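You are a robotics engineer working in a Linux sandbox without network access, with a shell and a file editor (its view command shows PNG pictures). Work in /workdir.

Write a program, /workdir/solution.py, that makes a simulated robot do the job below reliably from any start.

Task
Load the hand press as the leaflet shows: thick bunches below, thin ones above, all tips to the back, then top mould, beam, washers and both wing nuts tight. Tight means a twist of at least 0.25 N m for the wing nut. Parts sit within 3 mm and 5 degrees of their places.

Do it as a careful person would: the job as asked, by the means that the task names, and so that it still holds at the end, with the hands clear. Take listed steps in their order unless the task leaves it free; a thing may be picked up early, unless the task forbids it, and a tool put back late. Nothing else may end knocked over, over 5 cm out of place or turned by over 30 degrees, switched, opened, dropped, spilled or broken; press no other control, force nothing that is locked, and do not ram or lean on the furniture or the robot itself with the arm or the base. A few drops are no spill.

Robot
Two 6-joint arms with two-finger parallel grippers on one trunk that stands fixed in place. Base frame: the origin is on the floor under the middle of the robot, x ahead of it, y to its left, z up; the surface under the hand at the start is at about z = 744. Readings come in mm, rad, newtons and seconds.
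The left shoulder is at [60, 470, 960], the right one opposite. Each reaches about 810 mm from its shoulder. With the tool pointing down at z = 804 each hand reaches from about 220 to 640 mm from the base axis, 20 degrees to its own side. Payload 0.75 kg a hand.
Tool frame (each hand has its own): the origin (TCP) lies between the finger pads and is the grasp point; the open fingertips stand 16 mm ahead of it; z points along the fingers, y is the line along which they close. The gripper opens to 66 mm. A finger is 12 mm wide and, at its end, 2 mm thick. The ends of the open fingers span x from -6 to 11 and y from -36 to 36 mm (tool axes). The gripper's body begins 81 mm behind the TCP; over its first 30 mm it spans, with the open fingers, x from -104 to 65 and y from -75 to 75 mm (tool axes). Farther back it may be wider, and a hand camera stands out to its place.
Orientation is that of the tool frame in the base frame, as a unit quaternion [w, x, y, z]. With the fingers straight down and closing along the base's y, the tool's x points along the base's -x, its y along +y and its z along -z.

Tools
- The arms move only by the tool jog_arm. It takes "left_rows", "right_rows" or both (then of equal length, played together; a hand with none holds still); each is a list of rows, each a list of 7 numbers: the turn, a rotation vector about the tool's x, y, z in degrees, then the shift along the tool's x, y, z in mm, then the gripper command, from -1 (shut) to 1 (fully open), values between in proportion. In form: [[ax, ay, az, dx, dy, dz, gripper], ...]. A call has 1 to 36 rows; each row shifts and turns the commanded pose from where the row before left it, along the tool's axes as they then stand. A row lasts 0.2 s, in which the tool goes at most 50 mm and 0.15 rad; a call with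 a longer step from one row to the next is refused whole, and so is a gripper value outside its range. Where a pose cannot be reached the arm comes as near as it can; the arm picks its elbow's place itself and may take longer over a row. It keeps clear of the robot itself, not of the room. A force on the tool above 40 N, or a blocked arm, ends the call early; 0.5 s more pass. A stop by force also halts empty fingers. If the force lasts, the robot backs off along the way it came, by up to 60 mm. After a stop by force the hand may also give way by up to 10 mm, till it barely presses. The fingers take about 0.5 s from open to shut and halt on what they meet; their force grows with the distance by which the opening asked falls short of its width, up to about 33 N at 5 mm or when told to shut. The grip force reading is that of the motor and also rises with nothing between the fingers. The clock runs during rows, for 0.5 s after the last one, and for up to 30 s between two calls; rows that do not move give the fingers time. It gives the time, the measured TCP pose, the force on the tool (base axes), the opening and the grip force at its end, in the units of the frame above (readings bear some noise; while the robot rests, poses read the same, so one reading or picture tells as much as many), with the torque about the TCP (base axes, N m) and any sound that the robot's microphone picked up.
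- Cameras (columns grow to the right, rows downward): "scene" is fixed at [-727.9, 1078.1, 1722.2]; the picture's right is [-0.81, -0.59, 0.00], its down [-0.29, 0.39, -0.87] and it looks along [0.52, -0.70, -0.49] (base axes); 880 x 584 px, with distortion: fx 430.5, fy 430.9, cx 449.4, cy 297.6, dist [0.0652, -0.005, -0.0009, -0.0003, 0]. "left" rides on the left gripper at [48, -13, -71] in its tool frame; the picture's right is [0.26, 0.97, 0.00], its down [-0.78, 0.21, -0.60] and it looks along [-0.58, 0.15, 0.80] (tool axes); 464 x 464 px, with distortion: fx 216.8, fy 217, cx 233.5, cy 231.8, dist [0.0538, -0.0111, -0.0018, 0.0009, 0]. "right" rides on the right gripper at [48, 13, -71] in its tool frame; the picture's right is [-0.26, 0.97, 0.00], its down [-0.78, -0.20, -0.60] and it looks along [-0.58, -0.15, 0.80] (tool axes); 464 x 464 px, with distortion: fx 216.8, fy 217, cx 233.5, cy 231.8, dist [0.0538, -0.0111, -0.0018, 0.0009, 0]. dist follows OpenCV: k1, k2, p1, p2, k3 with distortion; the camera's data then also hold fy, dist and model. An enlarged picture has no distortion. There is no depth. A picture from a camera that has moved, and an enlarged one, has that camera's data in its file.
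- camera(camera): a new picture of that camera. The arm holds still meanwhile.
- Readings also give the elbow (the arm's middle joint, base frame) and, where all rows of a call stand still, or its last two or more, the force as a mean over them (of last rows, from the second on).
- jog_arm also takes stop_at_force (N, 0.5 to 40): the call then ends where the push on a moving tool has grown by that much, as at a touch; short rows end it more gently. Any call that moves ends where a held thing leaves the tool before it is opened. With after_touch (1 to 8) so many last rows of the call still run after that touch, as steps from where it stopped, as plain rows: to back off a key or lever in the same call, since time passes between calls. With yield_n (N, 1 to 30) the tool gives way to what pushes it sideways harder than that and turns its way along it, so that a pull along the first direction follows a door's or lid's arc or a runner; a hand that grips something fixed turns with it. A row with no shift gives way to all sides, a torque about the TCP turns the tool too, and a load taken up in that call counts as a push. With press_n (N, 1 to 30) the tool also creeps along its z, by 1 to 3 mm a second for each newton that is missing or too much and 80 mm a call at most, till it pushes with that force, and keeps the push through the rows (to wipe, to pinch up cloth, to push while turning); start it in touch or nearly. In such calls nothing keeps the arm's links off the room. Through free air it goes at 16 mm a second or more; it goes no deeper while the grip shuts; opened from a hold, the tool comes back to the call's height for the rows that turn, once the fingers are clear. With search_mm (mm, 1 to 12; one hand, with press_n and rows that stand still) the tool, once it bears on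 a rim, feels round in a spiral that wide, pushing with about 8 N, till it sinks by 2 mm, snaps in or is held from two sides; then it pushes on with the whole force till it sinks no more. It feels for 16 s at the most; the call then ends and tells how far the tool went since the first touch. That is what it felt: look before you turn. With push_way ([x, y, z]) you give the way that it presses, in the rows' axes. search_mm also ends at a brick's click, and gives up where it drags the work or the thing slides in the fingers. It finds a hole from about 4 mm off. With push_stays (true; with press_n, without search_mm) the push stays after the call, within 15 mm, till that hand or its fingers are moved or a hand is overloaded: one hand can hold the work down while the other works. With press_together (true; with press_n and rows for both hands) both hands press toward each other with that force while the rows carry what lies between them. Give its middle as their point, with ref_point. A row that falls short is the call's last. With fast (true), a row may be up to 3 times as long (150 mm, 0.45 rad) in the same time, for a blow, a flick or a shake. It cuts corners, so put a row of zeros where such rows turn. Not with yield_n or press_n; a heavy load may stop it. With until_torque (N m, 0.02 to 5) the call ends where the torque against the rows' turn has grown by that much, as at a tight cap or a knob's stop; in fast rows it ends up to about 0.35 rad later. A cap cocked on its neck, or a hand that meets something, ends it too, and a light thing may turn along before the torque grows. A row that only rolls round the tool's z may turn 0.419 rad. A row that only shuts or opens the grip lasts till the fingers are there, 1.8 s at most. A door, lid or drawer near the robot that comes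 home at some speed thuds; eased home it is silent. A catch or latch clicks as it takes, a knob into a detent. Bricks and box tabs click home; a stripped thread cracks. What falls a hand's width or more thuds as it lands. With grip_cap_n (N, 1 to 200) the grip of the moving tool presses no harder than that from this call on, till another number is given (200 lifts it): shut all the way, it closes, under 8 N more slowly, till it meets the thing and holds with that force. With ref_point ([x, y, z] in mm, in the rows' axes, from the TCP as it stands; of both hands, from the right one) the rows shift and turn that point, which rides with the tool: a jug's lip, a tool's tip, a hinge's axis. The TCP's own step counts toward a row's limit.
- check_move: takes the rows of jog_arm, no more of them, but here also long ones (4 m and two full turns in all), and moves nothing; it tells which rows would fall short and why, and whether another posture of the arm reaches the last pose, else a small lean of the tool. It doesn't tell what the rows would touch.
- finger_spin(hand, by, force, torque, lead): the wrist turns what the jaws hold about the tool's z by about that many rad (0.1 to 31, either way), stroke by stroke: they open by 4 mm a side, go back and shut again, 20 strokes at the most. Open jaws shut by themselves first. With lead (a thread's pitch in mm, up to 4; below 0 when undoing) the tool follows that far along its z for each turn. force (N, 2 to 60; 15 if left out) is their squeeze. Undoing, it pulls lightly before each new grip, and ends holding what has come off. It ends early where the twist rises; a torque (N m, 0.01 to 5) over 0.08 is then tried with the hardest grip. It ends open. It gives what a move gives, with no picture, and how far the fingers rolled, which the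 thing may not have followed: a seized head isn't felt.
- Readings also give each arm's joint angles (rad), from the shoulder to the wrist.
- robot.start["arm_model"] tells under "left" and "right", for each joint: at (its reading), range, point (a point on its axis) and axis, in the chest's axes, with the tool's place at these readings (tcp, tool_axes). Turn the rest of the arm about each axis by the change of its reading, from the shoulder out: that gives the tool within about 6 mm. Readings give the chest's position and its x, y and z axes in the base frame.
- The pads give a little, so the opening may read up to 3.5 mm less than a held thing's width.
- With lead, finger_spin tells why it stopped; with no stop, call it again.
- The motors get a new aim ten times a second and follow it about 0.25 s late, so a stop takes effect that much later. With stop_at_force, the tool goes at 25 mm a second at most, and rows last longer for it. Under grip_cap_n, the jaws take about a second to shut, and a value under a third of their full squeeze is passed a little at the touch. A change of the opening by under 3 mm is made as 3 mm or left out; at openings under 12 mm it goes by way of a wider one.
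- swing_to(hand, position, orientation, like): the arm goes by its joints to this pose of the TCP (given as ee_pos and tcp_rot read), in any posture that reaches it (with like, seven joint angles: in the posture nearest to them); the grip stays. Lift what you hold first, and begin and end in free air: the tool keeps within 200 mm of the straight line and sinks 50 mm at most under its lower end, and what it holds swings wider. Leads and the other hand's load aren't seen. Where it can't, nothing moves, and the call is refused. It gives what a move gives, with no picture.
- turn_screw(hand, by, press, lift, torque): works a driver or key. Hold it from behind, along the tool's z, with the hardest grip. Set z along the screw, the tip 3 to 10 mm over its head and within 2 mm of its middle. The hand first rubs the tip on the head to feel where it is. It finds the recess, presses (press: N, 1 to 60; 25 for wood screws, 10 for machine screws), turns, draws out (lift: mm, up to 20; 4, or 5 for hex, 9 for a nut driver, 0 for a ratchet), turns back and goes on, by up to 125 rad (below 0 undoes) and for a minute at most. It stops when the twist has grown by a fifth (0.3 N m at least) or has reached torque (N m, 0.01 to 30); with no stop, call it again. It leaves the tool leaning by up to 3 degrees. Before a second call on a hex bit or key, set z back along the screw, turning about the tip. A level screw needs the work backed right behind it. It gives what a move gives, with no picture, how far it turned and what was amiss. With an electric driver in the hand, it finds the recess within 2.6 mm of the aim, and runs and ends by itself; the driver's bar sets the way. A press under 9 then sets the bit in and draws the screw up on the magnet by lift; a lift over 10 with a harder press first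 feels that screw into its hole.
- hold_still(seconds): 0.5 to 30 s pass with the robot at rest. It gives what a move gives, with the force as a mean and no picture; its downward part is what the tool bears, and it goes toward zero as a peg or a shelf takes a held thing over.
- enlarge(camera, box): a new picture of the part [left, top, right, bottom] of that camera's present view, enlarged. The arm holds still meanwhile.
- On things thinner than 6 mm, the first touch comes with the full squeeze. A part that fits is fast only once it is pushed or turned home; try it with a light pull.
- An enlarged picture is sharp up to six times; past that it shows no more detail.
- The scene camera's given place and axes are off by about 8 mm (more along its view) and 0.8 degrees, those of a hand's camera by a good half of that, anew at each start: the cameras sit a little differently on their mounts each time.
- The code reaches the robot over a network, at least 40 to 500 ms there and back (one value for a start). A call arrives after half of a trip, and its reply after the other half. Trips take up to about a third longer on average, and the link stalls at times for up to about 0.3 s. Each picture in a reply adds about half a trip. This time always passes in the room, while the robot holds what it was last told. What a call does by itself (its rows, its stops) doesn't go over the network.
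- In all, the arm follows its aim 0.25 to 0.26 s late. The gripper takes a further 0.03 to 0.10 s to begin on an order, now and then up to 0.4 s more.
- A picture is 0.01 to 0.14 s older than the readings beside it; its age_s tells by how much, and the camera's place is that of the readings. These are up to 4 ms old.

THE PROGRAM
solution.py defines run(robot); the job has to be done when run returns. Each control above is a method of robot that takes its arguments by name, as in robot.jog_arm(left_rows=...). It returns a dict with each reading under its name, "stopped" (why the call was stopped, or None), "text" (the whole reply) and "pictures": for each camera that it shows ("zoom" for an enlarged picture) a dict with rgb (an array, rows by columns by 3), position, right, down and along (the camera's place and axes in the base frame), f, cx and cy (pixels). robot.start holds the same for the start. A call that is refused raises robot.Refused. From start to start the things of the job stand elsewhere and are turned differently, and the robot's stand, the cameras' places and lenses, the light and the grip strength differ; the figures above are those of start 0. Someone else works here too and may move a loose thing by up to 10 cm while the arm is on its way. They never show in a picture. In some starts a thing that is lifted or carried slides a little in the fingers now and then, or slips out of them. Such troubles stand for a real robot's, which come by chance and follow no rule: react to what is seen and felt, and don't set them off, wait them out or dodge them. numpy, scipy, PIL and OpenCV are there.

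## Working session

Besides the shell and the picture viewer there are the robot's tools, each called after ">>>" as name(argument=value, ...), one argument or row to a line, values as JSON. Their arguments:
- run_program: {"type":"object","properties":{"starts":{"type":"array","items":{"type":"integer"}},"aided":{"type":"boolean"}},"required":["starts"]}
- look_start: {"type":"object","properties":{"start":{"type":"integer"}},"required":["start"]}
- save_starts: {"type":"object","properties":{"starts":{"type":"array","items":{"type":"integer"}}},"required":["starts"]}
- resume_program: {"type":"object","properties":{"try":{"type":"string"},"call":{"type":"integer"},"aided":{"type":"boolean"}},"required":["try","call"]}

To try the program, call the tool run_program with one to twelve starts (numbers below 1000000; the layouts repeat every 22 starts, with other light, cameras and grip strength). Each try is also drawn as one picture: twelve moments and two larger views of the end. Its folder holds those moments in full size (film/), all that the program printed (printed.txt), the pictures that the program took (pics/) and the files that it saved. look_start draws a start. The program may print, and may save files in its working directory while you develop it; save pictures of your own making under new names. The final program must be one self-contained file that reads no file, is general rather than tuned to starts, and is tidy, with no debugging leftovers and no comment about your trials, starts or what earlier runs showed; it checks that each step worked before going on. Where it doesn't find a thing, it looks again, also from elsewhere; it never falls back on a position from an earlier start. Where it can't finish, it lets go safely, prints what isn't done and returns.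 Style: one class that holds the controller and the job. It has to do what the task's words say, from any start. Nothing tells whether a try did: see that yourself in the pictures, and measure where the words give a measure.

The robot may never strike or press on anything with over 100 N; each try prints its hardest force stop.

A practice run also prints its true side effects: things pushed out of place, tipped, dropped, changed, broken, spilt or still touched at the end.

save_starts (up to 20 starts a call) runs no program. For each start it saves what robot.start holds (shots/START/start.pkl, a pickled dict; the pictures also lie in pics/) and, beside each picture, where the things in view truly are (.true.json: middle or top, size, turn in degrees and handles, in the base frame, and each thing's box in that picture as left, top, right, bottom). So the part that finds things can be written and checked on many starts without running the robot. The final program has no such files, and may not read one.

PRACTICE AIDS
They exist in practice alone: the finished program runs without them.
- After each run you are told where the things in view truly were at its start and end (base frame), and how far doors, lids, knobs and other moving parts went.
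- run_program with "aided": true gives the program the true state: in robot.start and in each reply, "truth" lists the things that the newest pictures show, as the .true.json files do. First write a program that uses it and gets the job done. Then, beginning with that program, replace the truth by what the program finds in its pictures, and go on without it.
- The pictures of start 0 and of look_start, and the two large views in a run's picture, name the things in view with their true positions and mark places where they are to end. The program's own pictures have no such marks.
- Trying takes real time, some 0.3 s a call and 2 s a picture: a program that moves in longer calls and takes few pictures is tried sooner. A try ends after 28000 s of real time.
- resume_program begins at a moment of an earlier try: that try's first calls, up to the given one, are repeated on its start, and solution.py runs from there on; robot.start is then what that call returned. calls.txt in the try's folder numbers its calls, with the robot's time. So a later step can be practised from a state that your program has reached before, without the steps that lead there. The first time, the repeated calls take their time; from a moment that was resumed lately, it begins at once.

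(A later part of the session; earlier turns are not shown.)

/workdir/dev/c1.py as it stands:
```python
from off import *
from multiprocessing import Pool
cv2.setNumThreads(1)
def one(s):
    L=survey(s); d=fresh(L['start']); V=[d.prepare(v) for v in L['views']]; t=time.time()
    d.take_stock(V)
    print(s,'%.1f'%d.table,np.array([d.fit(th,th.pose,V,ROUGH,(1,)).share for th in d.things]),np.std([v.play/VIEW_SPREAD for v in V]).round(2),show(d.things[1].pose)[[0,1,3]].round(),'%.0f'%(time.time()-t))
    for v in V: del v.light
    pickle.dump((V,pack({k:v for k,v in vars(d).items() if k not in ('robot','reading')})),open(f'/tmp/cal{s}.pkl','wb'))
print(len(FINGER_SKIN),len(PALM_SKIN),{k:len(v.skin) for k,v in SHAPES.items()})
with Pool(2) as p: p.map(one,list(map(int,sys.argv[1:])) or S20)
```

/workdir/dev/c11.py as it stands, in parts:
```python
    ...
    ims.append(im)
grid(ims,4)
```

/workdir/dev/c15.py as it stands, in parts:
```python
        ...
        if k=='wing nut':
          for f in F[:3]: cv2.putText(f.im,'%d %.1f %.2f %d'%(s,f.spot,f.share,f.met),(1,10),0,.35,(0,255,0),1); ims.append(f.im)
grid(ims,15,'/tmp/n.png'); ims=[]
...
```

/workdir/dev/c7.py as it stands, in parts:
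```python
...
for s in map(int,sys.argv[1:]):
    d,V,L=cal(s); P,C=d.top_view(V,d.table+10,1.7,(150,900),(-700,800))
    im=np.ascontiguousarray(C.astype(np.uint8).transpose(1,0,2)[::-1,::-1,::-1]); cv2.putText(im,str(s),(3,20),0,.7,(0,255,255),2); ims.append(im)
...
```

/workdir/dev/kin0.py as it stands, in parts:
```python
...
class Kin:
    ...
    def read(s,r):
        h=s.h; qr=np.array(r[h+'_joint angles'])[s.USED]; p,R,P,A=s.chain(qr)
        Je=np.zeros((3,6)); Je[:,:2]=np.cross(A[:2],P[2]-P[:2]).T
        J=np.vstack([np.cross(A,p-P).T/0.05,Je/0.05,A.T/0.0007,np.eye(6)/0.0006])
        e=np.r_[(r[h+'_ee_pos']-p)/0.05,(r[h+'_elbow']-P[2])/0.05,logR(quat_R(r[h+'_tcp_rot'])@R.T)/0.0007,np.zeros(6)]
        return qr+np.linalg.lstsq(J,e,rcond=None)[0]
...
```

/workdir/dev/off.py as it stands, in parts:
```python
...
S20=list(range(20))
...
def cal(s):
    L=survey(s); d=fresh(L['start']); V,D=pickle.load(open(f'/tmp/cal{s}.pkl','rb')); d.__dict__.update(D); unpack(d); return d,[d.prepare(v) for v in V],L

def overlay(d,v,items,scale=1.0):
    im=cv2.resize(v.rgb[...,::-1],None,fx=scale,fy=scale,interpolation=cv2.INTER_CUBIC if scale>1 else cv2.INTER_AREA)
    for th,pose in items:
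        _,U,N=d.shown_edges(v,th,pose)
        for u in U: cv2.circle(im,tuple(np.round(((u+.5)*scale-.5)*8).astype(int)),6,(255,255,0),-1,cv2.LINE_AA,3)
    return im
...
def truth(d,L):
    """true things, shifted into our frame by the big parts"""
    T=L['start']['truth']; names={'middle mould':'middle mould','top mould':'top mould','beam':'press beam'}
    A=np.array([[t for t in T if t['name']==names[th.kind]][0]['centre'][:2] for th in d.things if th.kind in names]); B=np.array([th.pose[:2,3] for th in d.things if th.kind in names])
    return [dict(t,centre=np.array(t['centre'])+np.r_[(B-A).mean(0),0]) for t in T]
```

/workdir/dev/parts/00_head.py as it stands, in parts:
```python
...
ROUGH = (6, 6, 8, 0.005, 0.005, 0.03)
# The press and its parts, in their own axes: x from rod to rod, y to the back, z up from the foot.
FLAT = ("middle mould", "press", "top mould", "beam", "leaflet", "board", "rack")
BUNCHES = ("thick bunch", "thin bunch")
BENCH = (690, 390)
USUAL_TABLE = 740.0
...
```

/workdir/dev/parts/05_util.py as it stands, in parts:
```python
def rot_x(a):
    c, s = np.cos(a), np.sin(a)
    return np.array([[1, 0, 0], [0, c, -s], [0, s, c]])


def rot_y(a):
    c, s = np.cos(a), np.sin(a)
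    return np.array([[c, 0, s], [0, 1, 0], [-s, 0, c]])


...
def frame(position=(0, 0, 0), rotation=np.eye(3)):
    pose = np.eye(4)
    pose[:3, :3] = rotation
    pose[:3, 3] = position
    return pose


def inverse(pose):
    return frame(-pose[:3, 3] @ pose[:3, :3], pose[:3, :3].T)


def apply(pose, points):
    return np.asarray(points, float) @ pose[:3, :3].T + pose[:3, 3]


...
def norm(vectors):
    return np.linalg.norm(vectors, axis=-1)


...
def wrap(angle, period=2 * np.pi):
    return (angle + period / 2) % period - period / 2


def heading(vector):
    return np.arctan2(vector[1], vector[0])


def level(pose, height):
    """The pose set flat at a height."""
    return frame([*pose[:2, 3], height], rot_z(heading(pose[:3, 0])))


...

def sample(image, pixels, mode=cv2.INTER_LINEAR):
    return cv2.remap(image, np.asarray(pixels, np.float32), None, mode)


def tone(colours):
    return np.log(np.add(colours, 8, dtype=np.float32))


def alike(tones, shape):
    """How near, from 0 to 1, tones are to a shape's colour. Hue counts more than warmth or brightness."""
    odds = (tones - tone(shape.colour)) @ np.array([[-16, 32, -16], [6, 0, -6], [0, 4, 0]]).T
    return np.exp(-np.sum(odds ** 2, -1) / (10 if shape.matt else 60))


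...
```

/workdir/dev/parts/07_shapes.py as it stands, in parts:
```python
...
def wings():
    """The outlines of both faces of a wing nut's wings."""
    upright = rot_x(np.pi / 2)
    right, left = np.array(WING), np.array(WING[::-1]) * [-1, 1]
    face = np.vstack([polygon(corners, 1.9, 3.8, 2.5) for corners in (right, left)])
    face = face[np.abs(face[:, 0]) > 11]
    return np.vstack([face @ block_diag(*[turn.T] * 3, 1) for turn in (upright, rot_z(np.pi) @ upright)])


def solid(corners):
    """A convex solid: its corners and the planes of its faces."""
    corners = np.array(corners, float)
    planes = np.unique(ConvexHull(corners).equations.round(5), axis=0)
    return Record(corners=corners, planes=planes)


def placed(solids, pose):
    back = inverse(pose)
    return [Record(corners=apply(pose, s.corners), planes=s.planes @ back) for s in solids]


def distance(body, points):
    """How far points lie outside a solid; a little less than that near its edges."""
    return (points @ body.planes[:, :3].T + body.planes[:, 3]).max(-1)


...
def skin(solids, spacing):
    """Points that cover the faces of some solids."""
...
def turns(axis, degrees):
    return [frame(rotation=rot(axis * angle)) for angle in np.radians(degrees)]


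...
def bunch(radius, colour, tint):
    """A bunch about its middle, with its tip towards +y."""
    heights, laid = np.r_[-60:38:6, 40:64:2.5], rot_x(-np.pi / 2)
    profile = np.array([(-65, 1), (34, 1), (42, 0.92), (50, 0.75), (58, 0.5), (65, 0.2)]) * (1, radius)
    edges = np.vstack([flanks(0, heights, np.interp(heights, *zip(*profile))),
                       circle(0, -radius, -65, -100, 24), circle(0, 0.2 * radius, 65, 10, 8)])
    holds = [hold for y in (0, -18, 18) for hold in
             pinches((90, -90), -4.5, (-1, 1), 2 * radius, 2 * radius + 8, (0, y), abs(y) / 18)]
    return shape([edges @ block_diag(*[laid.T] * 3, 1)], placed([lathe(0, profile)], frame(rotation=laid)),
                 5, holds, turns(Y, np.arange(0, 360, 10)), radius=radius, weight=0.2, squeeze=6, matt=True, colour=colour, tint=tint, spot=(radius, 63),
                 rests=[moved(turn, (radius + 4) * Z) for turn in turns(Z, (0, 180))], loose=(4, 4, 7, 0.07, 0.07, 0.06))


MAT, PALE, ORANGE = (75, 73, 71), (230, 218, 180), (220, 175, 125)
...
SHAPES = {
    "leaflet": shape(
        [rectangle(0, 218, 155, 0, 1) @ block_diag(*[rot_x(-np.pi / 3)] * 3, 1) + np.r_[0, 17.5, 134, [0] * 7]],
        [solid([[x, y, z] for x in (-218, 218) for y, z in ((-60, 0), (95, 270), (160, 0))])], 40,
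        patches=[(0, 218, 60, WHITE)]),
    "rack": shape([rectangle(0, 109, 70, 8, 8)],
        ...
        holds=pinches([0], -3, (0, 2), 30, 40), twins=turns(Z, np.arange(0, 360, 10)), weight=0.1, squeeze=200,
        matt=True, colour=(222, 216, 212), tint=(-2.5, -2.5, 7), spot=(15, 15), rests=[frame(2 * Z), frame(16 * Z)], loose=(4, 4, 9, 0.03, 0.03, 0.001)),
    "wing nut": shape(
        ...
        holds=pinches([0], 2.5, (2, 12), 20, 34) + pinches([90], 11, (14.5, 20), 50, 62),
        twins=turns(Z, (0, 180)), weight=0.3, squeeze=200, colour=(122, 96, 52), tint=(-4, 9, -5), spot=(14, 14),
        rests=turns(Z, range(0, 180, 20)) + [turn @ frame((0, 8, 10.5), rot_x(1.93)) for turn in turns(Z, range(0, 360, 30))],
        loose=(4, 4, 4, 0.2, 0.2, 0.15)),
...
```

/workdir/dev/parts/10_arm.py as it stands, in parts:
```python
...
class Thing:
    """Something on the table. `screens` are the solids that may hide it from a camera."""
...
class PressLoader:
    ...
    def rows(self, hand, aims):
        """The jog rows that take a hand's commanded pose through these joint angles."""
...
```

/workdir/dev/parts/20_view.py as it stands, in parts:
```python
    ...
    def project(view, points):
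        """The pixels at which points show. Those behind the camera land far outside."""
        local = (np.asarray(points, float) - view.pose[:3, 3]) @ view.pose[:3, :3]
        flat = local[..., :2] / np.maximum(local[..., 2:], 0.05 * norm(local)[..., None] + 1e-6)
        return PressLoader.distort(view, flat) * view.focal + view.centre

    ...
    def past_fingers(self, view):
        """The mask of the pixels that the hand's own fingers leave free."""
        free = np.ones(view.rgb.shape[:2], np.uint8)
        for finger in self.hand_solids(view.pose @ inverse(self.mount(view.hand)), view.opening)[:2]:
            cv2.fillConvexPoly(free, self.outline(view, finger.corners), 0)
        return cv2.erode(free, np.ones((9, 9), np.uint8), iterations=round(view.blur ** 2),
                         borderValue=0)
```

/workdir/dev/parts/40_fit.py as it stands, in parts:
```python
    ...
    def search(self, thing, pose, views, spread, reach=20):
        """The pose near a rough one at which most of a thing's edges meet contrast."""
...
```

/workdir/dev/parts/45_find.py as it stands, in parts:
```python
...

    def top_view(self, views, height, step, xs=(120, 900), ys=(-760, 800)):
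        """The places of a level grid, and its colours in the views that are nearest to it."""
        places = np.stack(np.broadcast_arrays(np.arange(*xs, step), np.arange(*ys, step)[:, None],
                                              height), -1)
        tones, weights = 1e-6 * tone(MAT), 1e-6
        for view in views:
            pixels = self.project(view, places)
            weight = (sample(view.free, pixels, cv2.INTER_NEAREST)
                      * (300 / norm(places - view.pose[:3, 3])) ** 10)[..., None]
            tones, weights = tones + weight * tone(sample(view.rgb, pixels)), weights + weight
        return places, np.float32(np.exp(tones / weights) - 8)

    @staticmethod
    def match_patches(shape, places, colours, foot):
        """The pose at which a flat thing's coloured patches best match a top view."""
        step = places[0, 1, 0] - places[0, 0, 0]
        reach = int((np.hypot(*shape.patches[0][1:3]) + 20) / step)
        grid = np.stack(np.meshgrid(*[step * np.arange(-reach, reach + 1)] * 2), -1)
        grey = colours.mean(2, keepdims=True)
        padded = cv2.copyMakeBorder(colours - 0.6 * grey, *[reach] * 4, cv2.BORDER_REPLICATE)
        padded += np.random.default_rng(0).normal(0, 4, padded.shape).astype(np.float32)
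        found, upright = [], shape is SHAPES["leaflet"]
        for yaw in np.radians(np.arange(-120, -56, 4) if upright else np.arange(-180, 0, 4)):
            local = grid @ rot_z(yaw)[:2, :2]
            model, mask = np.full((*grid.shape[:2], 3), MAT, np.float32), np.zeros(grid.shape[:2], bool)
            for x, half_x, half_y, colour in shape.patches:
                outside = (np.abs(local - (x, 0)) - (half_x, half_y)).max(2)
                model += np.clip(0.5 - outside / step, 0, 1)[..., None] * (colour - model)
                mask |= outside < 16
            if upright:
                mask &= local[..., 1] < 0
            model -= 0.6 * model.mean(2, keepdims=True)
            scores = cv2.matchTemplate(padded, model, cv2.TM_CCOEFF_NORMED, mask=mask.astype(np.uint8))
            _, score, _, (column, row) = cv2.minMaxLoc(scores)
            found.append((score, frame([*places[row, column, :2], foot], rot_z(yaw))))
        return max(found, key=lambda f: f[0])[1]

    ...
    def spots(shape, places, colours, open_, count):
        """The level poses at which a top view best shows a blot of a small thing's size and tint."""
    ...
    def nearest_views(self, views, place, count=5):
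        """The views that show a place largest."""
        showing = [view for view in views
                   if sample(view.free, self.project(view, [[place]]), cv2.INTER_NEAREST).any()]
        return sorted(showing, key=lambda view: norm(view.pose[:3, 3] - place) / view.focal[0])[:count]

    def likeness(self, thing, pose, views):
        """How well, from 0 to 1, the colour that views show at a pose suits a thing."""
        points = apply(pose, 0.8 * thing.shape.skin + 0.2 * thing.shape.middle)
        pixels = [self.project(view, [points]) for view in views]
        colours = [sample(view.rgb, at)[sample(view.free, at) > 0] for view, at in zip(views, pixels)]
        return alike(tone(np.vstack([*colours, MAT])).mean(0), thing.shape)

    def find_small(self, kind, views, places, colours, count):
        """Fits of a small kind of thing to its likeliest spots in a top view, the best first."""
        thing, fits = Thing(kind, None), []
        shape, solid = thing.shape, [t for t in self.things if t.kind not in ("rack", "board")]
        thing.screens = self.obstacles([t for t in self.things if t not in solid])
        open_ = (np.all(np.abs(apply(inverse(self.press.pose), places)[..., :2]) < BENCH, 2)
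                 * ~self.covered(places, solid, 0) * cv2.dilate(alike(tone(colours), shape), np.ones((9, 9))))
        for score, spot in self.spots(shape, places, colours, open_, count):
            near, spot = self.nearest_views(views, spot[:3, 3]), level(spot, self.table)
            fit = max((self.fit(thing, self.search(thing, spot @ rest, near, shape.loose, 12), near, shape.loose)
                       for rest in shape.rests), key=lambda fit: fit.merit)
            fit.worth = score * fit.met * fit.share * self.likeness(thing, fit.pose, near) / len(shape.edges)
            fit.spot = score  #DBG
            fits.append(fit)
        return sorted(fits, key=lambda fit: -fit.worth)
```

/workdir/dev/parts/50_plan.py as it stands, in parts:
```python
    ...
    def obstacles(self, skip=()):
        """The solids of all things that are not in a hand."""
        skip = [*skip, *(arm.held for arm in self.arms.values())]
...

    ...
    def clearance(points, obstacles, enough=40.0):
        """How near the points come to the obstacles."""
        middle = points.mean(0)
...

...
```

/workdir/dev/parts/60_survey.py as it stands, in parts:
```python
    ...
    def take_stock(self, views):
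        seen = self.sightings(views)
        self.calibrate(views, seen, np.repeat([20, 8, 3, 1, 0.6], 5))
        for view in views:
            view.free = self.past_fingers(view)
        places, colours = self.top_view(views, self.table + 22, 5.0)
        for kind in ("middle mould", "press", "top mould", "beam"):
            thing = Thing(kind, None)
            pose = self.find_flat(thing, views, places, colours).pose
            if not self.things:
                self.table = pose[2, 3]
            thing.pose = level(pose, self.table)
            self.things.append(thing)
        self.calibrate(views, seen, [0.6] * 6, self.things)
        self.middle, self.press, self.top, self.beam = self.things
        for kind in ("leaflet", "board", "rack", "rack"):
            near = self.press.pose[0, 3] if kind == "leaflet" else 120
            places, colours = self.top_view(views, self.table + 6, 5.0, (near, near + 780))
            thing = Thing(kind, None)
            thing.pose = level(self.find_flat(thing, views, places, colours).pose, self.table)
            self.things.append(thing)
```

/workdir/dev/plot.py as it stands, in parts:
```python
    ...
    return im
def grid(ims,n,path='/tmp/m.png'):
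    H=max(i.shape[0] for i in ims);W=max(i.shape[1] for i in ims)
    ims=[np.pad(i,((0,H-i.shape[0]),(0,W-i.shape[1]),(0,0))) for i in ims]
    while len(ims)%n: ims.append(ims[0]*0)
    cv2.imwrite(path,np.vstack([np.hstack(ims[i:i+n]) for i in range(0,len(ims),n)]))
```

View /tmp/m.png

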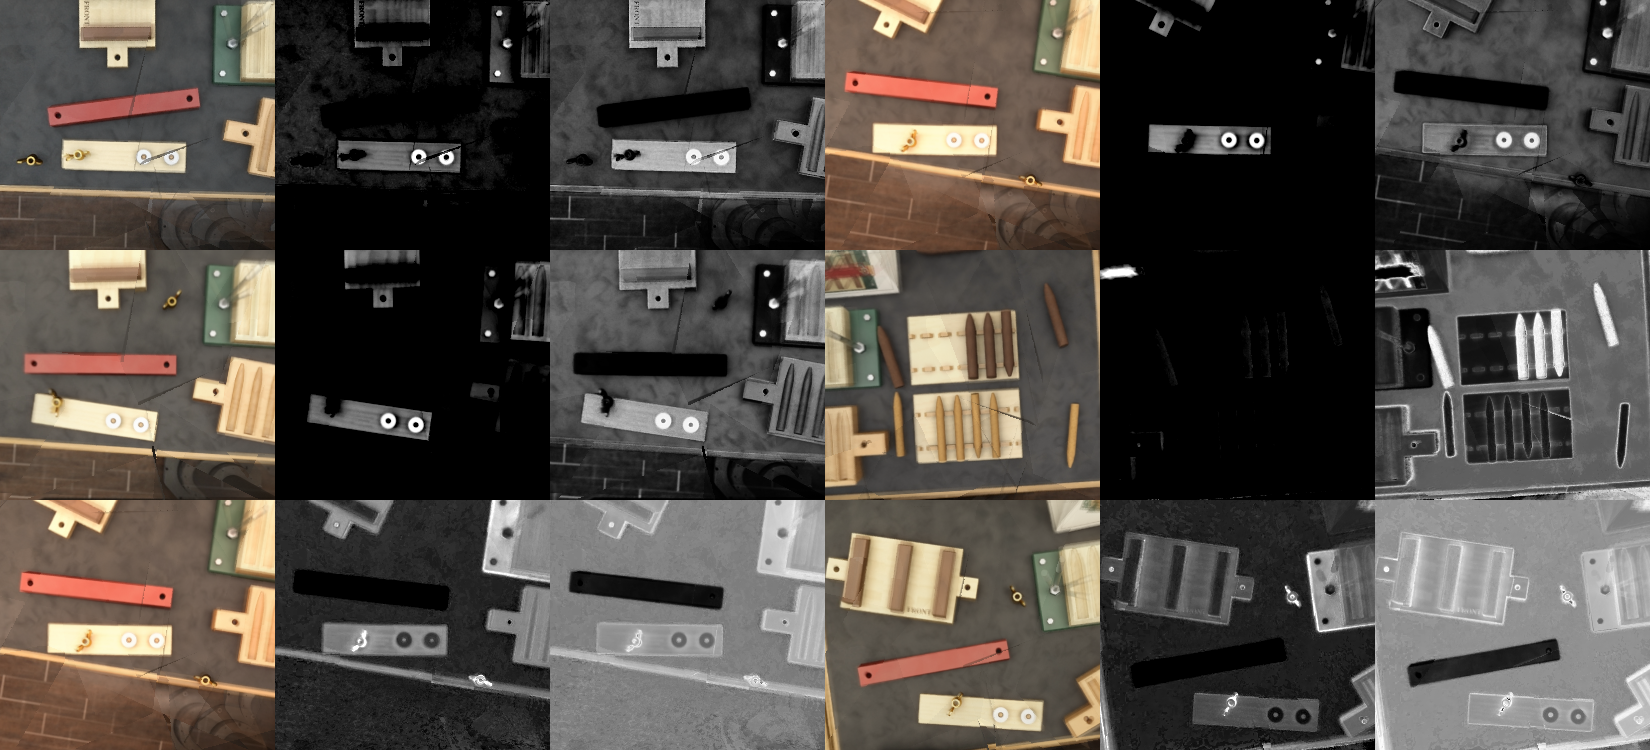

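```bash
cd /workdir/dev && python3 - <<'E'
p='parts/45_find.py'; s=open(p).read()
a=s.index("    def top_view("); b=s.index("        tones, weights = 1e-6")
s=s[:a]+'''    def top_view(self, views, places):
        """The colours of a grid of places in the views that are nearest to them."""
'''+s[b:]
s=s.replace("return places, np.float32(np.exp","return np.float32(np.exp")
a=s.index("    @staticmethod\n    def covered"); b=s.index("    @staticmethod\n    def spots")
s=s[:a]+'''    def ground(self, places, things, margin=0):
        """The height of the table, or of the highest of these things, at each place."""
        heights = np.full(places.shape[:-1], self.table)
        for thing in things:
            flat = inverse(level(thing.pose, 0))
            local = apply(flat, places)[..., :2]
            for body in placed(thing.shape.solids, flat @ thing.pose):
                low, high = body.corners.min(0), body.corners.max(0)
                under = np.all((local > low[:2] - margin) & (local < high[:2] + margin), -1)
                heights[under] = np.maximum(heights[under], high[2])
        return heights

    def of_kind(self, *kinds):
        return [thing for thing in self.things if thing.kind in kinds]

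    def find_mat(self, views):
        """The mat, as a tall solid: the even dark colour that spreads round the things on it."""
        places = grid(*REACH, 4, self.table)
        tones = tone(self.top_view(views, places))
        border = (self.ground(places, self.things, 35) > self.table) ^ (self.ground(places, self.things, 20) > self.table)
        odds = tones - np.median(tones[border], 0)
        even = np.uint8((np.abs(odds.mean(2)) < 0.35) & (np.ptp(odds, axis=2) < 0.16))
        areas = cv2.connectedComponents(cv2.erode(even, np.ones((3, 3))))[1]
        touching = np.flatnonzero(np.bincount(areas[border])[1:] > 0.1 * border.sum()) + 1
        corners = cv2.boxPoints(cv2.minAreaRect(np.float32(places[np.isin(areas, touching)][:, :2])))
        return solid([[x, y, z] for x, y in corners for z in (0, 2000)])

    def find_flat(self, thing, views, places):
        """Finds a large flat thing in a top view from which the known ones are painted out."""
        others = [other for other in self.of_kind(*FLAT) if other is not thing]
        colours = self.top_view(views, places)
        colours[self.ground(places, others, 4) > self.table] = MAT
        pose = self.match_patches(thing.shape, places, colours, self.table)
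        return self.fit(thing, self.search(thing, pose, views, ROUGH), views, ROUGH)

'''+s[b:]
a=s.index("    def find_small(")
s=s[:a]+'''    def find_small(self, thing, views, places, count):
        """Fits of a small thing to its likeliest spots that no other thing takes up, the best first."""
        shape, fits, others = thing.shape, [], [other for other in self.things if other is not thing]
        below = [other for other in others if other.kind in shape.lies_on]
        beside = [other for other in others if other not in below]
        places = np.dstack([places[..., :2], self.ground(places, below, -6) + 9])
        colours = self.top_view(views, places)
        open_ = ((distance(self.mat, places) < 35) * (self.ground(places, beside, shape.spot[0] - 4) == self.table)
                 * cv2.dilate(alike(tone(colours), shape), np.ones((9, 9))))
        thing.screens = self.obstacles([thing, *self.of_kind("rack", "board")])
        for score, spot in self.spots(shape, places, colours, open_, count):
            near, heights = self.nearest_views(views, spot[:3, 3]), self.ground(apply(spot, shape.skin), below)
            spot = level(spot, np.minimum(heights, np.median(heights) + 12).mean())
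            fit = max((self.fit(thing, self.search(thing, spot @ rest, near, shape.loose, 12), near, shape.loose)
                       for rest in shape.rests), key=lambda fit: fit.merit)
            fit.worth = score * fit.met * fit.share * self.likeness(thing, fit.pose, near) / len(shape.edges)
            fit.spot = score  #DBG
            fits.append(fit)
        return sorted(fits, key=lambda fit: -fit.worth)
'''
s=s.replace("grid = np.stack(np.meshgrid(*[step * np.arange(-reach, reach + 1)] * 2), -1)","window = step * grid((-reach,) * 2, (reach + 1,) * 2, 1, 0)[..., :2]").replace("grid @","window @").replace("grid.shape","window.shape")
open(p,'w').write(s)
p='parts/05_util.py'; s=open(p).read()
s=s.replace('''def sample(''','''def grid(low, high, step, height):
    """Places on a level, with x along the columns and y along the rows."""
    xs, ys = (np.arange(low[k], high[k], step, dtype=float) for k in (0, 1))
    return np.stack(np.broadcast_arrays(xs, ys[:, None], height), -1)


def sample(''')
open(p,'w').write(s)
p='parts/00_head.py'; s=open(p).read(); s=s.replace('BENCH = (690, 390)','REACH = ((120, -760), (900, 800))'); open(p,'w').write(s)
p='parts/20_view.py'; s=open(p).read(); s=s.replace('np.ones((9, 9), np.uint8), iterations=round(view.blur ** 2)','np.ones((5, 5), np.uint8), iterations=1 + round(2 * view.blur ** 2)'); open(p,'w').write(s)
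p='parts/07_shapes.py'; s=open(p).read()
s=s.replace("matt=True, colour=colour,",'matt=True, lies_on=("rack", "board", "press", "middle mould"), colour=colour,')
s=s.replace("colour=(222,",'lies_on=(*LAYERS, "rack", "board"), colour=(222,').replace("colour=(122,",'lies_on=(*LAYERS, "rack", "board"), colour=(122,').replace("[frame(2 * Z), frame(16 * Z)]","[frame(), frame(8.5 * Z)]").replace("(radius + 4) * Z","radius * Z").replace("loose=(4, 4, 7, 0.07","loose=(4, 4, 3, 0.07").replace("loose=(4, 4, 9,","loose=(4, 4, 3,")
open(p,'w').write(s)
p='parts/00_head.py'; s=open(p).read(); s=s.replace('FLAT = ("middle mould", "press", "top mould", "beam", "leaflet"','LAYERS = ("middle mould", "press", "top mould", "beam")\nFLAT = (*LAYERS, "leaflet"'); open(p,'w').write(s)
p='parts/60_survey.py'; s=open(p).read()
s=s.replace("        places, colours = self.top_view(views, self.table + 22, 5.0)\n","").replace('("middle mould", "press", "top mould", "beam")','LAYERS').replace("pose = self.find_flat(thing, views, places, colours).pose","pose = self.find_flat(thing, views, grid(*REACH, 5, self.table + 22)).pose")
s=s.replace('''            near = self.press.pose[0, 3] if kind == "leaflet" else 120
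            places, colours = self.top_view(views, self.table + 6, 5.0, (near, near + 780))
''','''            places = grid(*REACH, 5, self.table + 6)
            if kind == "leaflet":
                places += X * (self.press.pose[0, 3] - places[0, 0, 0])
''').replace("places, colours).pose","places).pose")
open(p,'w').write(s)
E
cat > c14.py <<'E'
from off import *
from multiprocessing import Pool
cv2.setNumThreads(1)
def one(s):
    d,V,L=cal(s); T=truth(d,L); out=[]; d.mat=d.find_mat(V); c=apply(inverse(d.press.pose),d.mat.corners[::2]); c0=d.mat.corners[::2]
    mat=[norm(c0[0]-c0[1]),norm(c0[1]-c0[2])]; print(s,int(max(mat)),np.sort(c[:,1])[:2].mean().round(),c[:,0].mean().round(),end=' | ',flush=True)
    for k,n in (('thin bunch',6),('thick bunch',6),('washer',2),('wing nut',2)):
        F=d.find_small(Thing(k,None),V,grid(*REACH,2,0),n+3); m=0
        for i,f in enumerate(F):
            if d.clearance(apply(f.pose,[SHAPES[k].middle]),d.obstacles([t for t in d.things if t.kind in FLAT]))<3: continue
            m+=1; f.good=m<=n; f.kind=k; f.s=s; f.rank=i
            if k in BUNCHES and f.good:
                t=min((t for t in T if t['name']==k),key=lambda t:norm(t['centre']-f.pose[:3,3])); e=norm(t['centre']-f.pose[:3,3]); an=np.degrees(wrap(heading(f.pose[:,1])-np.radians(t['yaw'])))
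                if e>16 or abs(an)>5: print('\n',s,k,e,an)
                if e>16: print(np.array([[*g.pose[:3,3],g.spot,g.worth] for g in F]))
            c=apply(f.pose,SHAPES[k].skin.mean(0)); v=(d.nearest_views(V,c)+V)[0]; u=d.project(v,c); f.im=cv2.getRectSubPix(overlay(d,v,[(Thing(k,None),f.pose)],2),(100,100),tuple(u*2))
            if f.good: d.things.append(Thing(k,f.pose))
            out.append(f)
    return out
with Pool(2) as p: R=sum(p.map(one,list(map(int,sys.argv[1:])) or S20,1),[])
for k in ('thin bunch','thick bunch','washer','wing nut'):
    G=[sorted([(round(f.worth,2),round(f.spot,2),f.s) for f in R if f.kind==k and f.good==g]) for g in (True,False)]
    print('\n',k,len(G[0]),np.array(G[0][:4]).tolist(),np.array(G[1][-4:]).tolist(),end='')
ims=[]
for f in R:
    if f.kind=='wing nut' and f.good: cv2.putText(f.im,'%d %.1f %.2f %d'%(f.s,f.spot,f.share,f.met),(1,10),0,.35,(0,255,0),1); ims.append(f.im)
mosaic(ims,14)
E
sed -i 's/def grid(/def mosaic(/' plot.py; sed -i 's/grid(ims/mosaic(ims/' v1.py c7.py c11.py; sed -i 's/P,C=d.top_view(V,d.table+10,1.7,(150,900),(-700,800))/C=d.top_view(V,grid((150,-700),(900,800),1.7,d.table+10))/' c7.py; time python3 c14.py
```

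```text
0 1208 -295.0 1.0 | 1 818 -295.0 -198.0 | 
 1 thin bunch 866.1250807419024 177.63246077933132
[[ 353.47 -145.75  739.08    1.21    3.11]
 [ 667.02  661.42  733.16    0.46    0.27]
 [ 372.3   682.53  732.39    0.48    0.24]
 [ 299.78  511.42  731.36    0.55    0.24]
 [ 266.36   39.38  731.84    0.47    0.14]
 [ 737.62  656.36  734.41    0.54    0.13]
 [ 468.67  673.09  736.27    0.4     0.12]
 [ 271.5   112.37  732.29    0.41    0.11]
 [ 604.86  261.81  735.91    0.54    0.01]]

 1 thin bunch 829.8332923001141 176.16565524005853
[[ 353.47 -145.75  739.08    1.21    3.11]
 [ 667.02  661.42  733.16    0.46    0.27]
 [ 372.3   682.53  732.39    0.48    0.24]
 [ 299.78  511.42  731.36    0.55    0.24]
 [ 266.36   39.38  731.84    0.47    0.14]
 [ 737.62  656.36  734.41    0.54    0.13]
 [ 468.67  673.09  736.27    0.4     0.12]
 [ 271.5   112.37  732.29    0.41    0.11]
 [ 604.86  261.81  735.91    0.54    0.01]]

 1 thin bunch 661.0384166426568 -91.97273046732741
[[ 353.47 -145.75  739.08    1.21    3.11]
 [ 667.02  661.42  733.16    0.46    0.27]
 [ 372.3   682.53  732.39    0.48    0.24]
 [ 299.78  511.42  731.36    0.55    0.24]
 [ 266.36   39.38  731.84    0.47    0.14]
 [ 737.62  656.36  734.41    0.54    0.13]
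 [ 468.67  673.09  736.27    0.4     0.12]
 [ 271.5   112.37  732.29    0.41    0.11]
 [ 604.86  261.81  735.91    0.54    0.01]]

 1 thin bunch 207.29883777017483 89.40622549935003
[[ 353.47 -145.75  739.08    1.21    3.11]
 [ 667.02  661.42  733.16    0.46    0.27]
 [ 372.3   682.53  732.39    0.48    0.24]
 [ 299.78  511.42  731.36    0.55    0.24]
 [ 266.36   39.38  731.84    0.47    0.14]
 [ 737.62  656.36  734.41    0.54    0.13]
 [ 468.67  673.09  736.27    0.4     0.12]
 [ 271.5   112.37  732.29    0.41    0.11]
 [ 604.86  261.81  735.91    0.54    0.01]]

 1 thin bunch 889.2823178629739 178.4912041329502
[[ 353.47 -145.75  739.08    1.21    3.11]
 [ 667.02  661.42  733.16    0.46    0.27]
 [ 372.3   682.53  732.39    0.48    0.24]
 [ 299.78  511.42  731.36    0.55    0.24]
 [ 266.36   39.38  731.84    0.47    0.14]
 [ 737.62  656.36  734.41    0.54    0.13]
 [ 468.67  673.09  736.27    0.4     0.12]
 [ 271.5   112.37  732.29    0.41    0.11]
 [ 604.86  261.81  735.91    0.54    0.01]]

 1 thick bunch 526.3490697291472 81.20759666356884
[[ 597.08 -143.77  739.98    0.91    1.84]
 [ 280.92  273.77  735.49    0.35    0.07]
 [ 272.18  154.3   733.93    0.28    0.05]
 [ 547.53  684.28  732.05    0.28    0.04]
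 [ 286.61  367.25  733.      0.25    0.03]
 [ 471.63  692.67  727.13    0.24    0.03]
 [ 259.58  -30.46  734.27    0.26    0.02]
 [ 311.26  701.55  739.73    0.21    0.01]
 [ 607.99  264.55  732.88    0.21    0.01]]

 1 thick bunch 443.7218433116139 -97.64098506077116
[[ 597.08 -143.77  739.98    0.91    1.84]
 [ 280.92  273.77  735.49    0.35    0.07]
 [ 272.18  154.3   733.93    0.28    0.05]
 [ 547.53  684.28  732.05    0.28    0.04]
 [ 286.61  367.25  733.      0.25    0.03]
 [ 471.63  692.67  727.13    0.24    0.03]
 [ 259.58  -30.46  734.27    0.26    0.02]
 [ 311.26  701.55  739.73    0.21    0.01]
 [ 607.99  264.55  732.88    0.21    0.01]]

 1 thick bunch 831.0838294203787 172.24008635622332
[[ 597.08 -143.77  739.98    0.91    1.84]
 [ 280.92  273.77  735.49    0.35    0.07]
 [ 272.18  154.3   733.93    0.28    0.05]
 [ 547.53  684.28  732.05    0.28    0.04]
 [ 286.61  367.25  733.      0.25    0.03]
 [ 471.63  692.67  727.13    0.24    0.03]
 [ 259.58  -30.46  734.27    0.26    0.02]
 [ 311.26  701.55  739.73    0.21    0.01]
 [ 607.99  264.55  732.88    0.21    0.01]]

 1 thick bunch 600.4479284631799 81.71251182351352
[[ 597.08 -143.77  739.98    0.91    1.84]
 [ 280.92  273.77  735.49    0.35    0.07]
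 [ 272.18  154.3   733.93    0.28    0.05]
 [ 547.53  684.28  732.05    0.28    0.04]
 [ 286.61  367.25  733.      0.25    0.03]
 [ 471.63  692.67  727.13    0.24    0.03]
 [ 259.58  -30.46  734.27    0.26    0.02]
 [ 311.26  701.55  739.73    0.21    0.01]
 [ 607.99  264.55  732.88    0.21    0.01]]

 1 thick bunch 847.6264996926707 176.17309530310848
[[ 597.08 -143.77  739.98    0.91    1.84]
 [ 280.92  273.77  735.49    0.35    0.07]
 [ 272.18  154.3   733.93    0.28    0.05]
 [ 547.53  684.28  732.05    0.28    0.04]
 [ 286.61  367.25  733.      0.25    0.03]
 [ 471.63  692.67  727.13    0.24    0.03]
 [ 259.58  -30.46  734.27    0.26    0.02]
 [ 311.26  701.55  739.73    0.21    0.01]
 [ 607.99  264.55  732.88    0.21    0.01]]
2 1210 -296.0 -1.0 | 3 1206 -294.0 -1.0 | 4 1208 -295.0 0.0 | 5 829 -303.0 -193.0 | 6 1209 -295.0 0.0 | 
 5 thin bunch 230.1825873761326 89.37886606959047
[[ 364.71 -104.99  749.18    0.86    2.35]
 [ 511.69   72.04  757.82    0.42    0.31]
 [ 738.64  723.3   733.45    0.49    0.27]
 [ 526.63  163.08  756.79    0.45    0.26]
 [ 566.08  743.77  728.69    0.38    0.16]
 [ 279.13  111.5   733.89    0.44    0.11]
 [ 267.14   35.43  734.83    0.35    0.11]
 [ 482.37  754.25  731.92    0.39    0.09]
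 [ 303.96  260.5   732.98    0.44    0.08]]

 5 thin bunch 908.97703181789 -0.7085130735363119
[[ 364.71 -104.99  749.18    0.86    2.35]
 [ 511.69   72.04  757.82    0.42    0.31]
 [ 738.64  723.3   733.45    0.49    0.27]
 [ 526.63  163.08  756.79    0.45    0.26]
 [ 566.08  743.77  728.69    0.38    0.16]
 [ 279.13  111.5   733.89    0.44    0.11]
 [ 267.14   35.43  734.83    0.35    0.11]
 [ 482.37  754.25  731.92    0.39    0.09]
 [ 303.96  260.5   732.98    0.44    0.08]]

 5 thin bunch 313.2790929137545 87.03499873189173
[[ 364.71 -104.99  749.18    0.86    2.35]
 [ 511.69   72.04  757.82    0.42    0.31]
 [ 738.64  723.3   733.45    0.49    0.27]
 [ 526.63  163.08  756.79    0.45    0.26]
 [ 566.08  743.77  728.69    0.38    0.16]
 [ 279.13  111.5   733.89    0.44    0.11]
 [ 267.14   35.43  734.83    0.35    0.11]
 [ 482.37  754.25  731.92    0.39    0.09]
 [ 303.96  260.5   732.98    0.44    0.08]]

 5 thin bunch 872.7254348225733 -168.86519608381357
[[ 364.71 -104.99  749.18    0.86    2.35]
 [ 511.69   72.04  757.82    0.42    0.31]
 [ 738.64  723.3   733.45    0.49    0.27]
 [ 526.63  163.08  756.79    0.45    0.26]
 [ 566.08  743.77  728.69    0.38    0.16]
 [ 279.13  111.5   733.89    0.44    0.11]
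 [ 267.14   35.43  734.83    0.35    0.11]
 [ 482.37  754.25  731.92    0.39    0.09]
 [ 303.96  260.5   732.98    0.44    0.08]]

 5 thin bunch 233.7029305759359 -90.57473384159157
[[ 364.71 -104.99  749.18    0.86    2.35]
 [ 511.69   72.04  757.82    0.42    0.31]
 [ 738.64  723.3   733.45    0.49    0.27]
 [ 526.63  163.08  756.79    0.45    0.26]
 [ 566.08  743.77  728.69    0.38    0.16]
 [ 279.13  111.5   733.89    0.44    0.11]
 [ 267.14   35.43  734.83    0.35    0.11]
 [ 482.37  754.25  731.92    0.39    0.09]
 [ 303.96  260.5   732.98    0.44    0.08]]

 5 thick bunch 202.29898056497353 -93.41590158063404
[[ 542.91 -133.32  750.97    0.82    2.33]
 [ 588.24  -84.75  742.36    0.82    1.09]
 [ 694.85   86.11  736.6     0.34    0.1 ]
 [ 373.43  794.89  742.39    0.49    0.07]
 [ 742.69  713.27  733.63    0.37    0.02]
 [ 498.84  104.8   761.93    0.31    0.02]
 [ 498.31  196.64  751.48    0.34    0.01]
 [ 802.66  576.14  738.48    0.47    0.  ]
 [ 885.5   537.4   734.75    0.34    0.  ]]

 5 thick bunch 907.1840289792189 86.47541371737061
[[ 542.91 -133.32  750.97    0.82    2.33]
 [ 588.24  -84.75  742.36    0.82    1.09]
 [ 694.85   86.11  736.6     0.34    0.1 ]
 [ 373.43  794.89  742.39    0.49    0.07]
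 [ 742.69  713.27  733.63    0.37    0.02]
 [ 498.84  104.8   761.93    0.31    0.02]
 [ 498.31  196.64  751.48    0.34    0.01]
 [ 802.66  576.14  738.48    0.47    0.  ]
 [ 885.5   537.4   734.75    0.34    0.  ]]

 5 thick bunch 212.18427969810665 -7.32502898941088
[[ 542.91 -133.32  750.97    0.82    2.33]
 [ 588.24  -84.75  742.36    0.82    1.09]
 [ 694.85   86.11  736.6     0.34    0.1 ]
 [ 373.43  794.89  742.39    0.49    0.07]
 [ 742.69  713.27  733.63    0.37    0.02]
 [ 498.84  104.8   761.93    0.31    0.02]
 [ 498.31  196.64  751.48    0.34    0.01]
 [ 802.66  576.14  738.48    0.47    0.  ]
 [ 885.5   537.4   734.75    0.34    0.  ]]

 5 thick bunch 297.2586338947837 -2.7678862656260526
[[ 542.91 -133.32  750.97    0.82    2.33]
 [ 588.24  -84.75  742.36    0.82    1.09]
 [ 694.85   86.11  736.6     0.34    0.1 ]
 [ 373.43  794.89  742.39    0.49    0.07]
 [ 742.69  713.27  733.63    0.37    0.02]
 [ 498.84  104.8   761.93    0.31    0.02]
 [ 498.31  196.64  751.48    0.34    0.01]
 [ 802.66  576.14  738.48    0.47    0.  ]
 [ 885.5   537.4   734.75    0.34    0.  ]]
7 1208 -295.0 -1.0 | 8 1236 -295.0 14.0 | 9 1208 -294.0 -1.0 | 10 1285 -299.0 -37.0 | 11 1209 -296.0 -1.0 | 12 1209 -296.0 0.0 | 13 1226 -295.0 -7.0 | 14 1249 -303.0 -16.0 | 15 1209 -295.0 1.0 | 16 1207 -296.0 -2.0 | 17 1300 -322.0 -38.0 | 18 1368 -311.0 -77.0 | 19 1372 -304.0 -79.0 | 
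 thin bunch 120 [[0.11, 0.44, 5.0], [0.13, 0.54, 1.0], [0.14, 0.47, 1.0], [0.16, 0.38, 5.0]] [[0.52, 0.6, 6.0], [0.53, 0.59, 18.0], [0.56, 0.82, 3.0], [0.59, 0.48, 16.0]]
 thick bunch 120 [[0.01, 0.34, 5.0], [0.02, 0.31, 5.0], [0.03, 0.24, 1.0], [0.03, 0.25, 1.0]] [[0.17, 0.49, 9.0], [0.19, 0.5, 18.0], [0.22, 0.41, 6.0], [0.24, 0.43, 9.0]]
 washer 40 [[0.14, 0.76, 13.0], [0.21, 0.87, 19.0], [0.27, 0.74, 13.0], [1.38, 0.99, 6.0]] [[0.17, 0.91, 18.0], [0.21, 0.83, 2.0], [0.22, 0.85, 10.0], [0.28, 0.88, 14.0]]
 wing nut 40 [[0.11, 0.36, 1.0], [0.2, 0.47, 5.0], [0.37, 0.57, 6.0], [0.47, 0.54, 0.0]] [[0.32, 0.73, 3.0], [0.33, 0.81, 6.0], [0.35, 0.72, 15.0], [0.64, 0.73, 3.0]]
real	2m18.921s
user	4m30.867s
sys	0m4.401s
```

View /tmp/m.png

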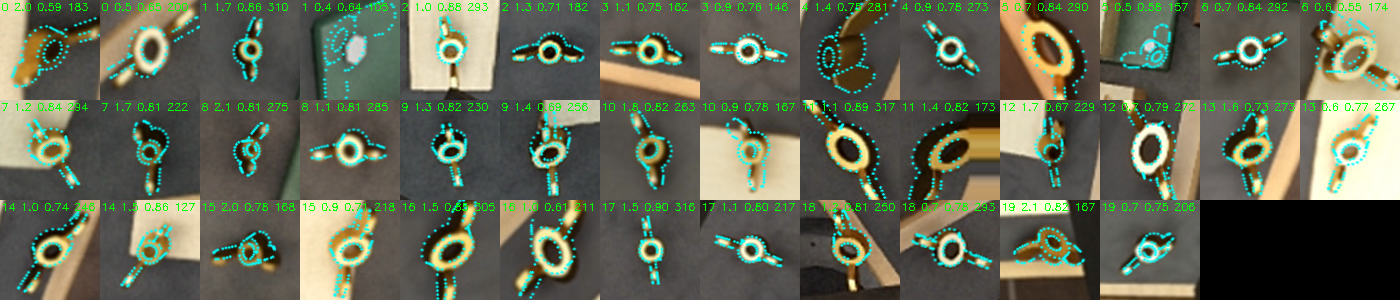

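```bash
cd /workdir/dev && python3 - <<'E'
p='parts/45_find.py'; s=open(p).read()
a=s.index("    def find_mat("); b=s.index("    def find_flat(")
s=s[:a]+'''    def on_bench(self, places, margin=0):
        """Which places lie over the bench to which the press is bolted."""
        return np.all(np.abs(apply(inverse(self.press.pose), places)[..., :2]) + margin < BENCH, -1)

'''+s[b:]
s=s.replace("(distance(self.mat, places) < 35)","self.on_bench(places)")
open(p,'w').write(s)
p='parts/00_head.py'; s=open(p).read(); s=s.replace('REACH =','BENCH = (625, 316)\nREACH ='); open(p,'w').write(s)
E
sed -i 's/10 if shape.matt else 60/10 if shape.matt else 25/' parts/05_util.py
python3 - <<'E'
s=open('c14.py').read()
a=s.index("; d.mat="); b=s.index("    for k,n in")
s=s[:a]+"\n"+s[b:]
s=s.replace("                if e>16: print(np.array([[*g.pose[:3,3],g.spot,g.worth] for g in F]))\n","")
s=s.replace("if f.kind=='wing nut' and f.good:","if f.kind not in BUNCHES and min(g.worth for g in R if g.s==f.s and g.kind==f.kind and g.good)<.5:").replace("mosaic(ims,14)","mosaic(ims[:60],15)")
open('c14.py','w').write(s)
E
python3 c1.py >/dev/null; time python3 c14.py
```

```text
 13 thick bunch 18.967853384187606 179.85645845749858

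 thin bunch 120 [[0.62, 0.74, 0.0], [0.82, 0.66, 3.0], [1.25, 0.84, 3.0], [1.34, 0.91, 4.0]] [[0.49, 0.49, 19.0], [0.54, 0.6, 6.0], [0.59, 0.81, 3.0], [0.61, 0.49, 16.0]]
 thick bunch 120 [[0.73, 0.83, 2.0], [0.78, 0.94, 14.0], [0.81, 0.9, 11.0], [0.82, 0.64, 14.0]] [[0.13, 0.48, 18.0], [0.16, 0.32, 7.0], [0.19, 0.47, 9.0], [0.21, 0.42, 6.0]]
 washer 40 [[0.21, 0.88, 19.0], [0.25, 0.74, 13.0], [0.27, 0.74, 13.0], [1.4, 0.98, 6.0]] [[0.17, 0.92, 9.0], [0.18, 0.91, 18.0], [0.2, 0.83, 2.0], [0.24, 0.76, 14.0]]
 wing nut 40 [[0.25, 0.47, 5.0], [0.32, 0.57, 6.0], [0.37, 0.54, 0.0], [0.55, 0.52, 13.0]] [[0.26, 0.68, 8.0], [0.26, 0.72, 3.0], [0.31, 0.7, 15.0], [0.41, 0.72, 8.0]]
real	2m41.560s
user	5m6.949s
sys	0m9.373s
```

View /tmp/m.png

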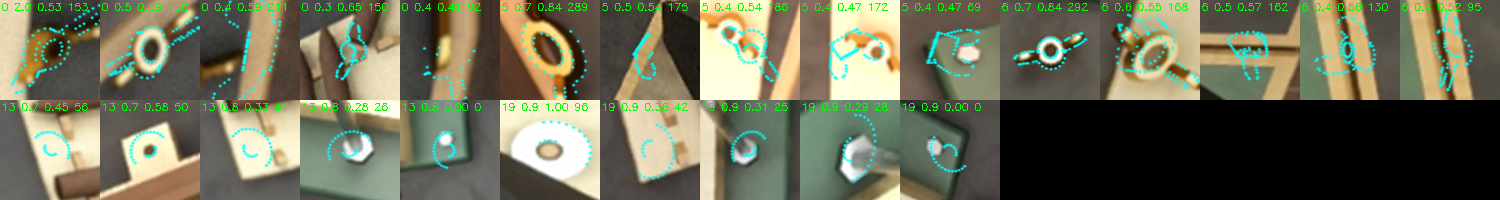

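```bash
cd /workdir/dev && python3 - <<'E'
p='parts/07_shapes.py'; s=open(p).read()
a=s.index("        rests=turns(Z, range(0, 180, 20))"); b=s.index("\n",a)
s=s[:a]+'''        rests=[turn @ rest for turn in turns(Z, (-22, 0, 22, 169, 191)) for rest in (
            frame(), frame(rotation=rot_x(0.45)), frame(rotation=rot_y(0.35)), frame((0, 12, 10.5), rot_x(1.93)))],'''+s[b:]
s=s.replace("spot=(14, 14)","spot=(10, 27)")
open(p,'w').write(s)
p='parts/45_find.py'; s=open(p).read()
s=s.replace("self.spots(shape, places, colours, open_, count):","self.spots(shape, places, colours, open_, count + 60 // (4 + len(shape.rests)) + 3):")
open(p,'w').write(s)
E
sed -i 's/,n+3)/,n)/' c14.py; sed -i 's/if f.kind not in BUNCHES and min(g.worth for g in R if g.s==f.s and g.kind==f.kind and g.good)<.5:/if f.kind=="wing nut" and f.good:/' c14.py; time python3 c14.py
```

```text
 thin bunch 120 [[0.62, 0.74, 0.0], [0.82, 0.66, 3.0], [1.25, 0.84, 3.0], [1.34, 0.91, 4.0]] [[0.54, 0.6, 6.0], [0.59, 0.81, 3.0], [0.61, 0.49, 16.0], [0.66, 0.44, 16.0]]
 thick bunch 120 [[0.73, 0.83, 2.0], [0.78, 0.94, 14.0], [0.81, 0.9, 11.0], [0.82, 0.64, 14.0]] [[0.19, 0.33, 3.0], [0.19, 0.47, 9.0], [0.21, 0.42, 6.0], [0.27, 0.42, 9.0]]
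 washer 40 [[0.27, 0.74, 13.0], [1.28, 0.69, 13.0], [1.4, 0.98, 6.0], [1.68, 0.87, 19.0]] [[0.28, 0.7, 18.0], [0.29, 0.56, 14.0], [0.3, 0.63, 1.0], [0.36, 0.8, 19.0]]
 wing nut 40 [[0.25, 0.53, 5.0], [0.27, 0.82, 12.0], [0.28, 0.59, 13.0], [0.37, 0.67, 0.0]] [[0.25, 0.53, 11.0], [0.26, 0.52, 9.0], [0.35, 0.53, 6.0], [0.36, 0.64, 1.0]]
real	3m42.380s
user	7m4.863s
sys	0m12.922s
```

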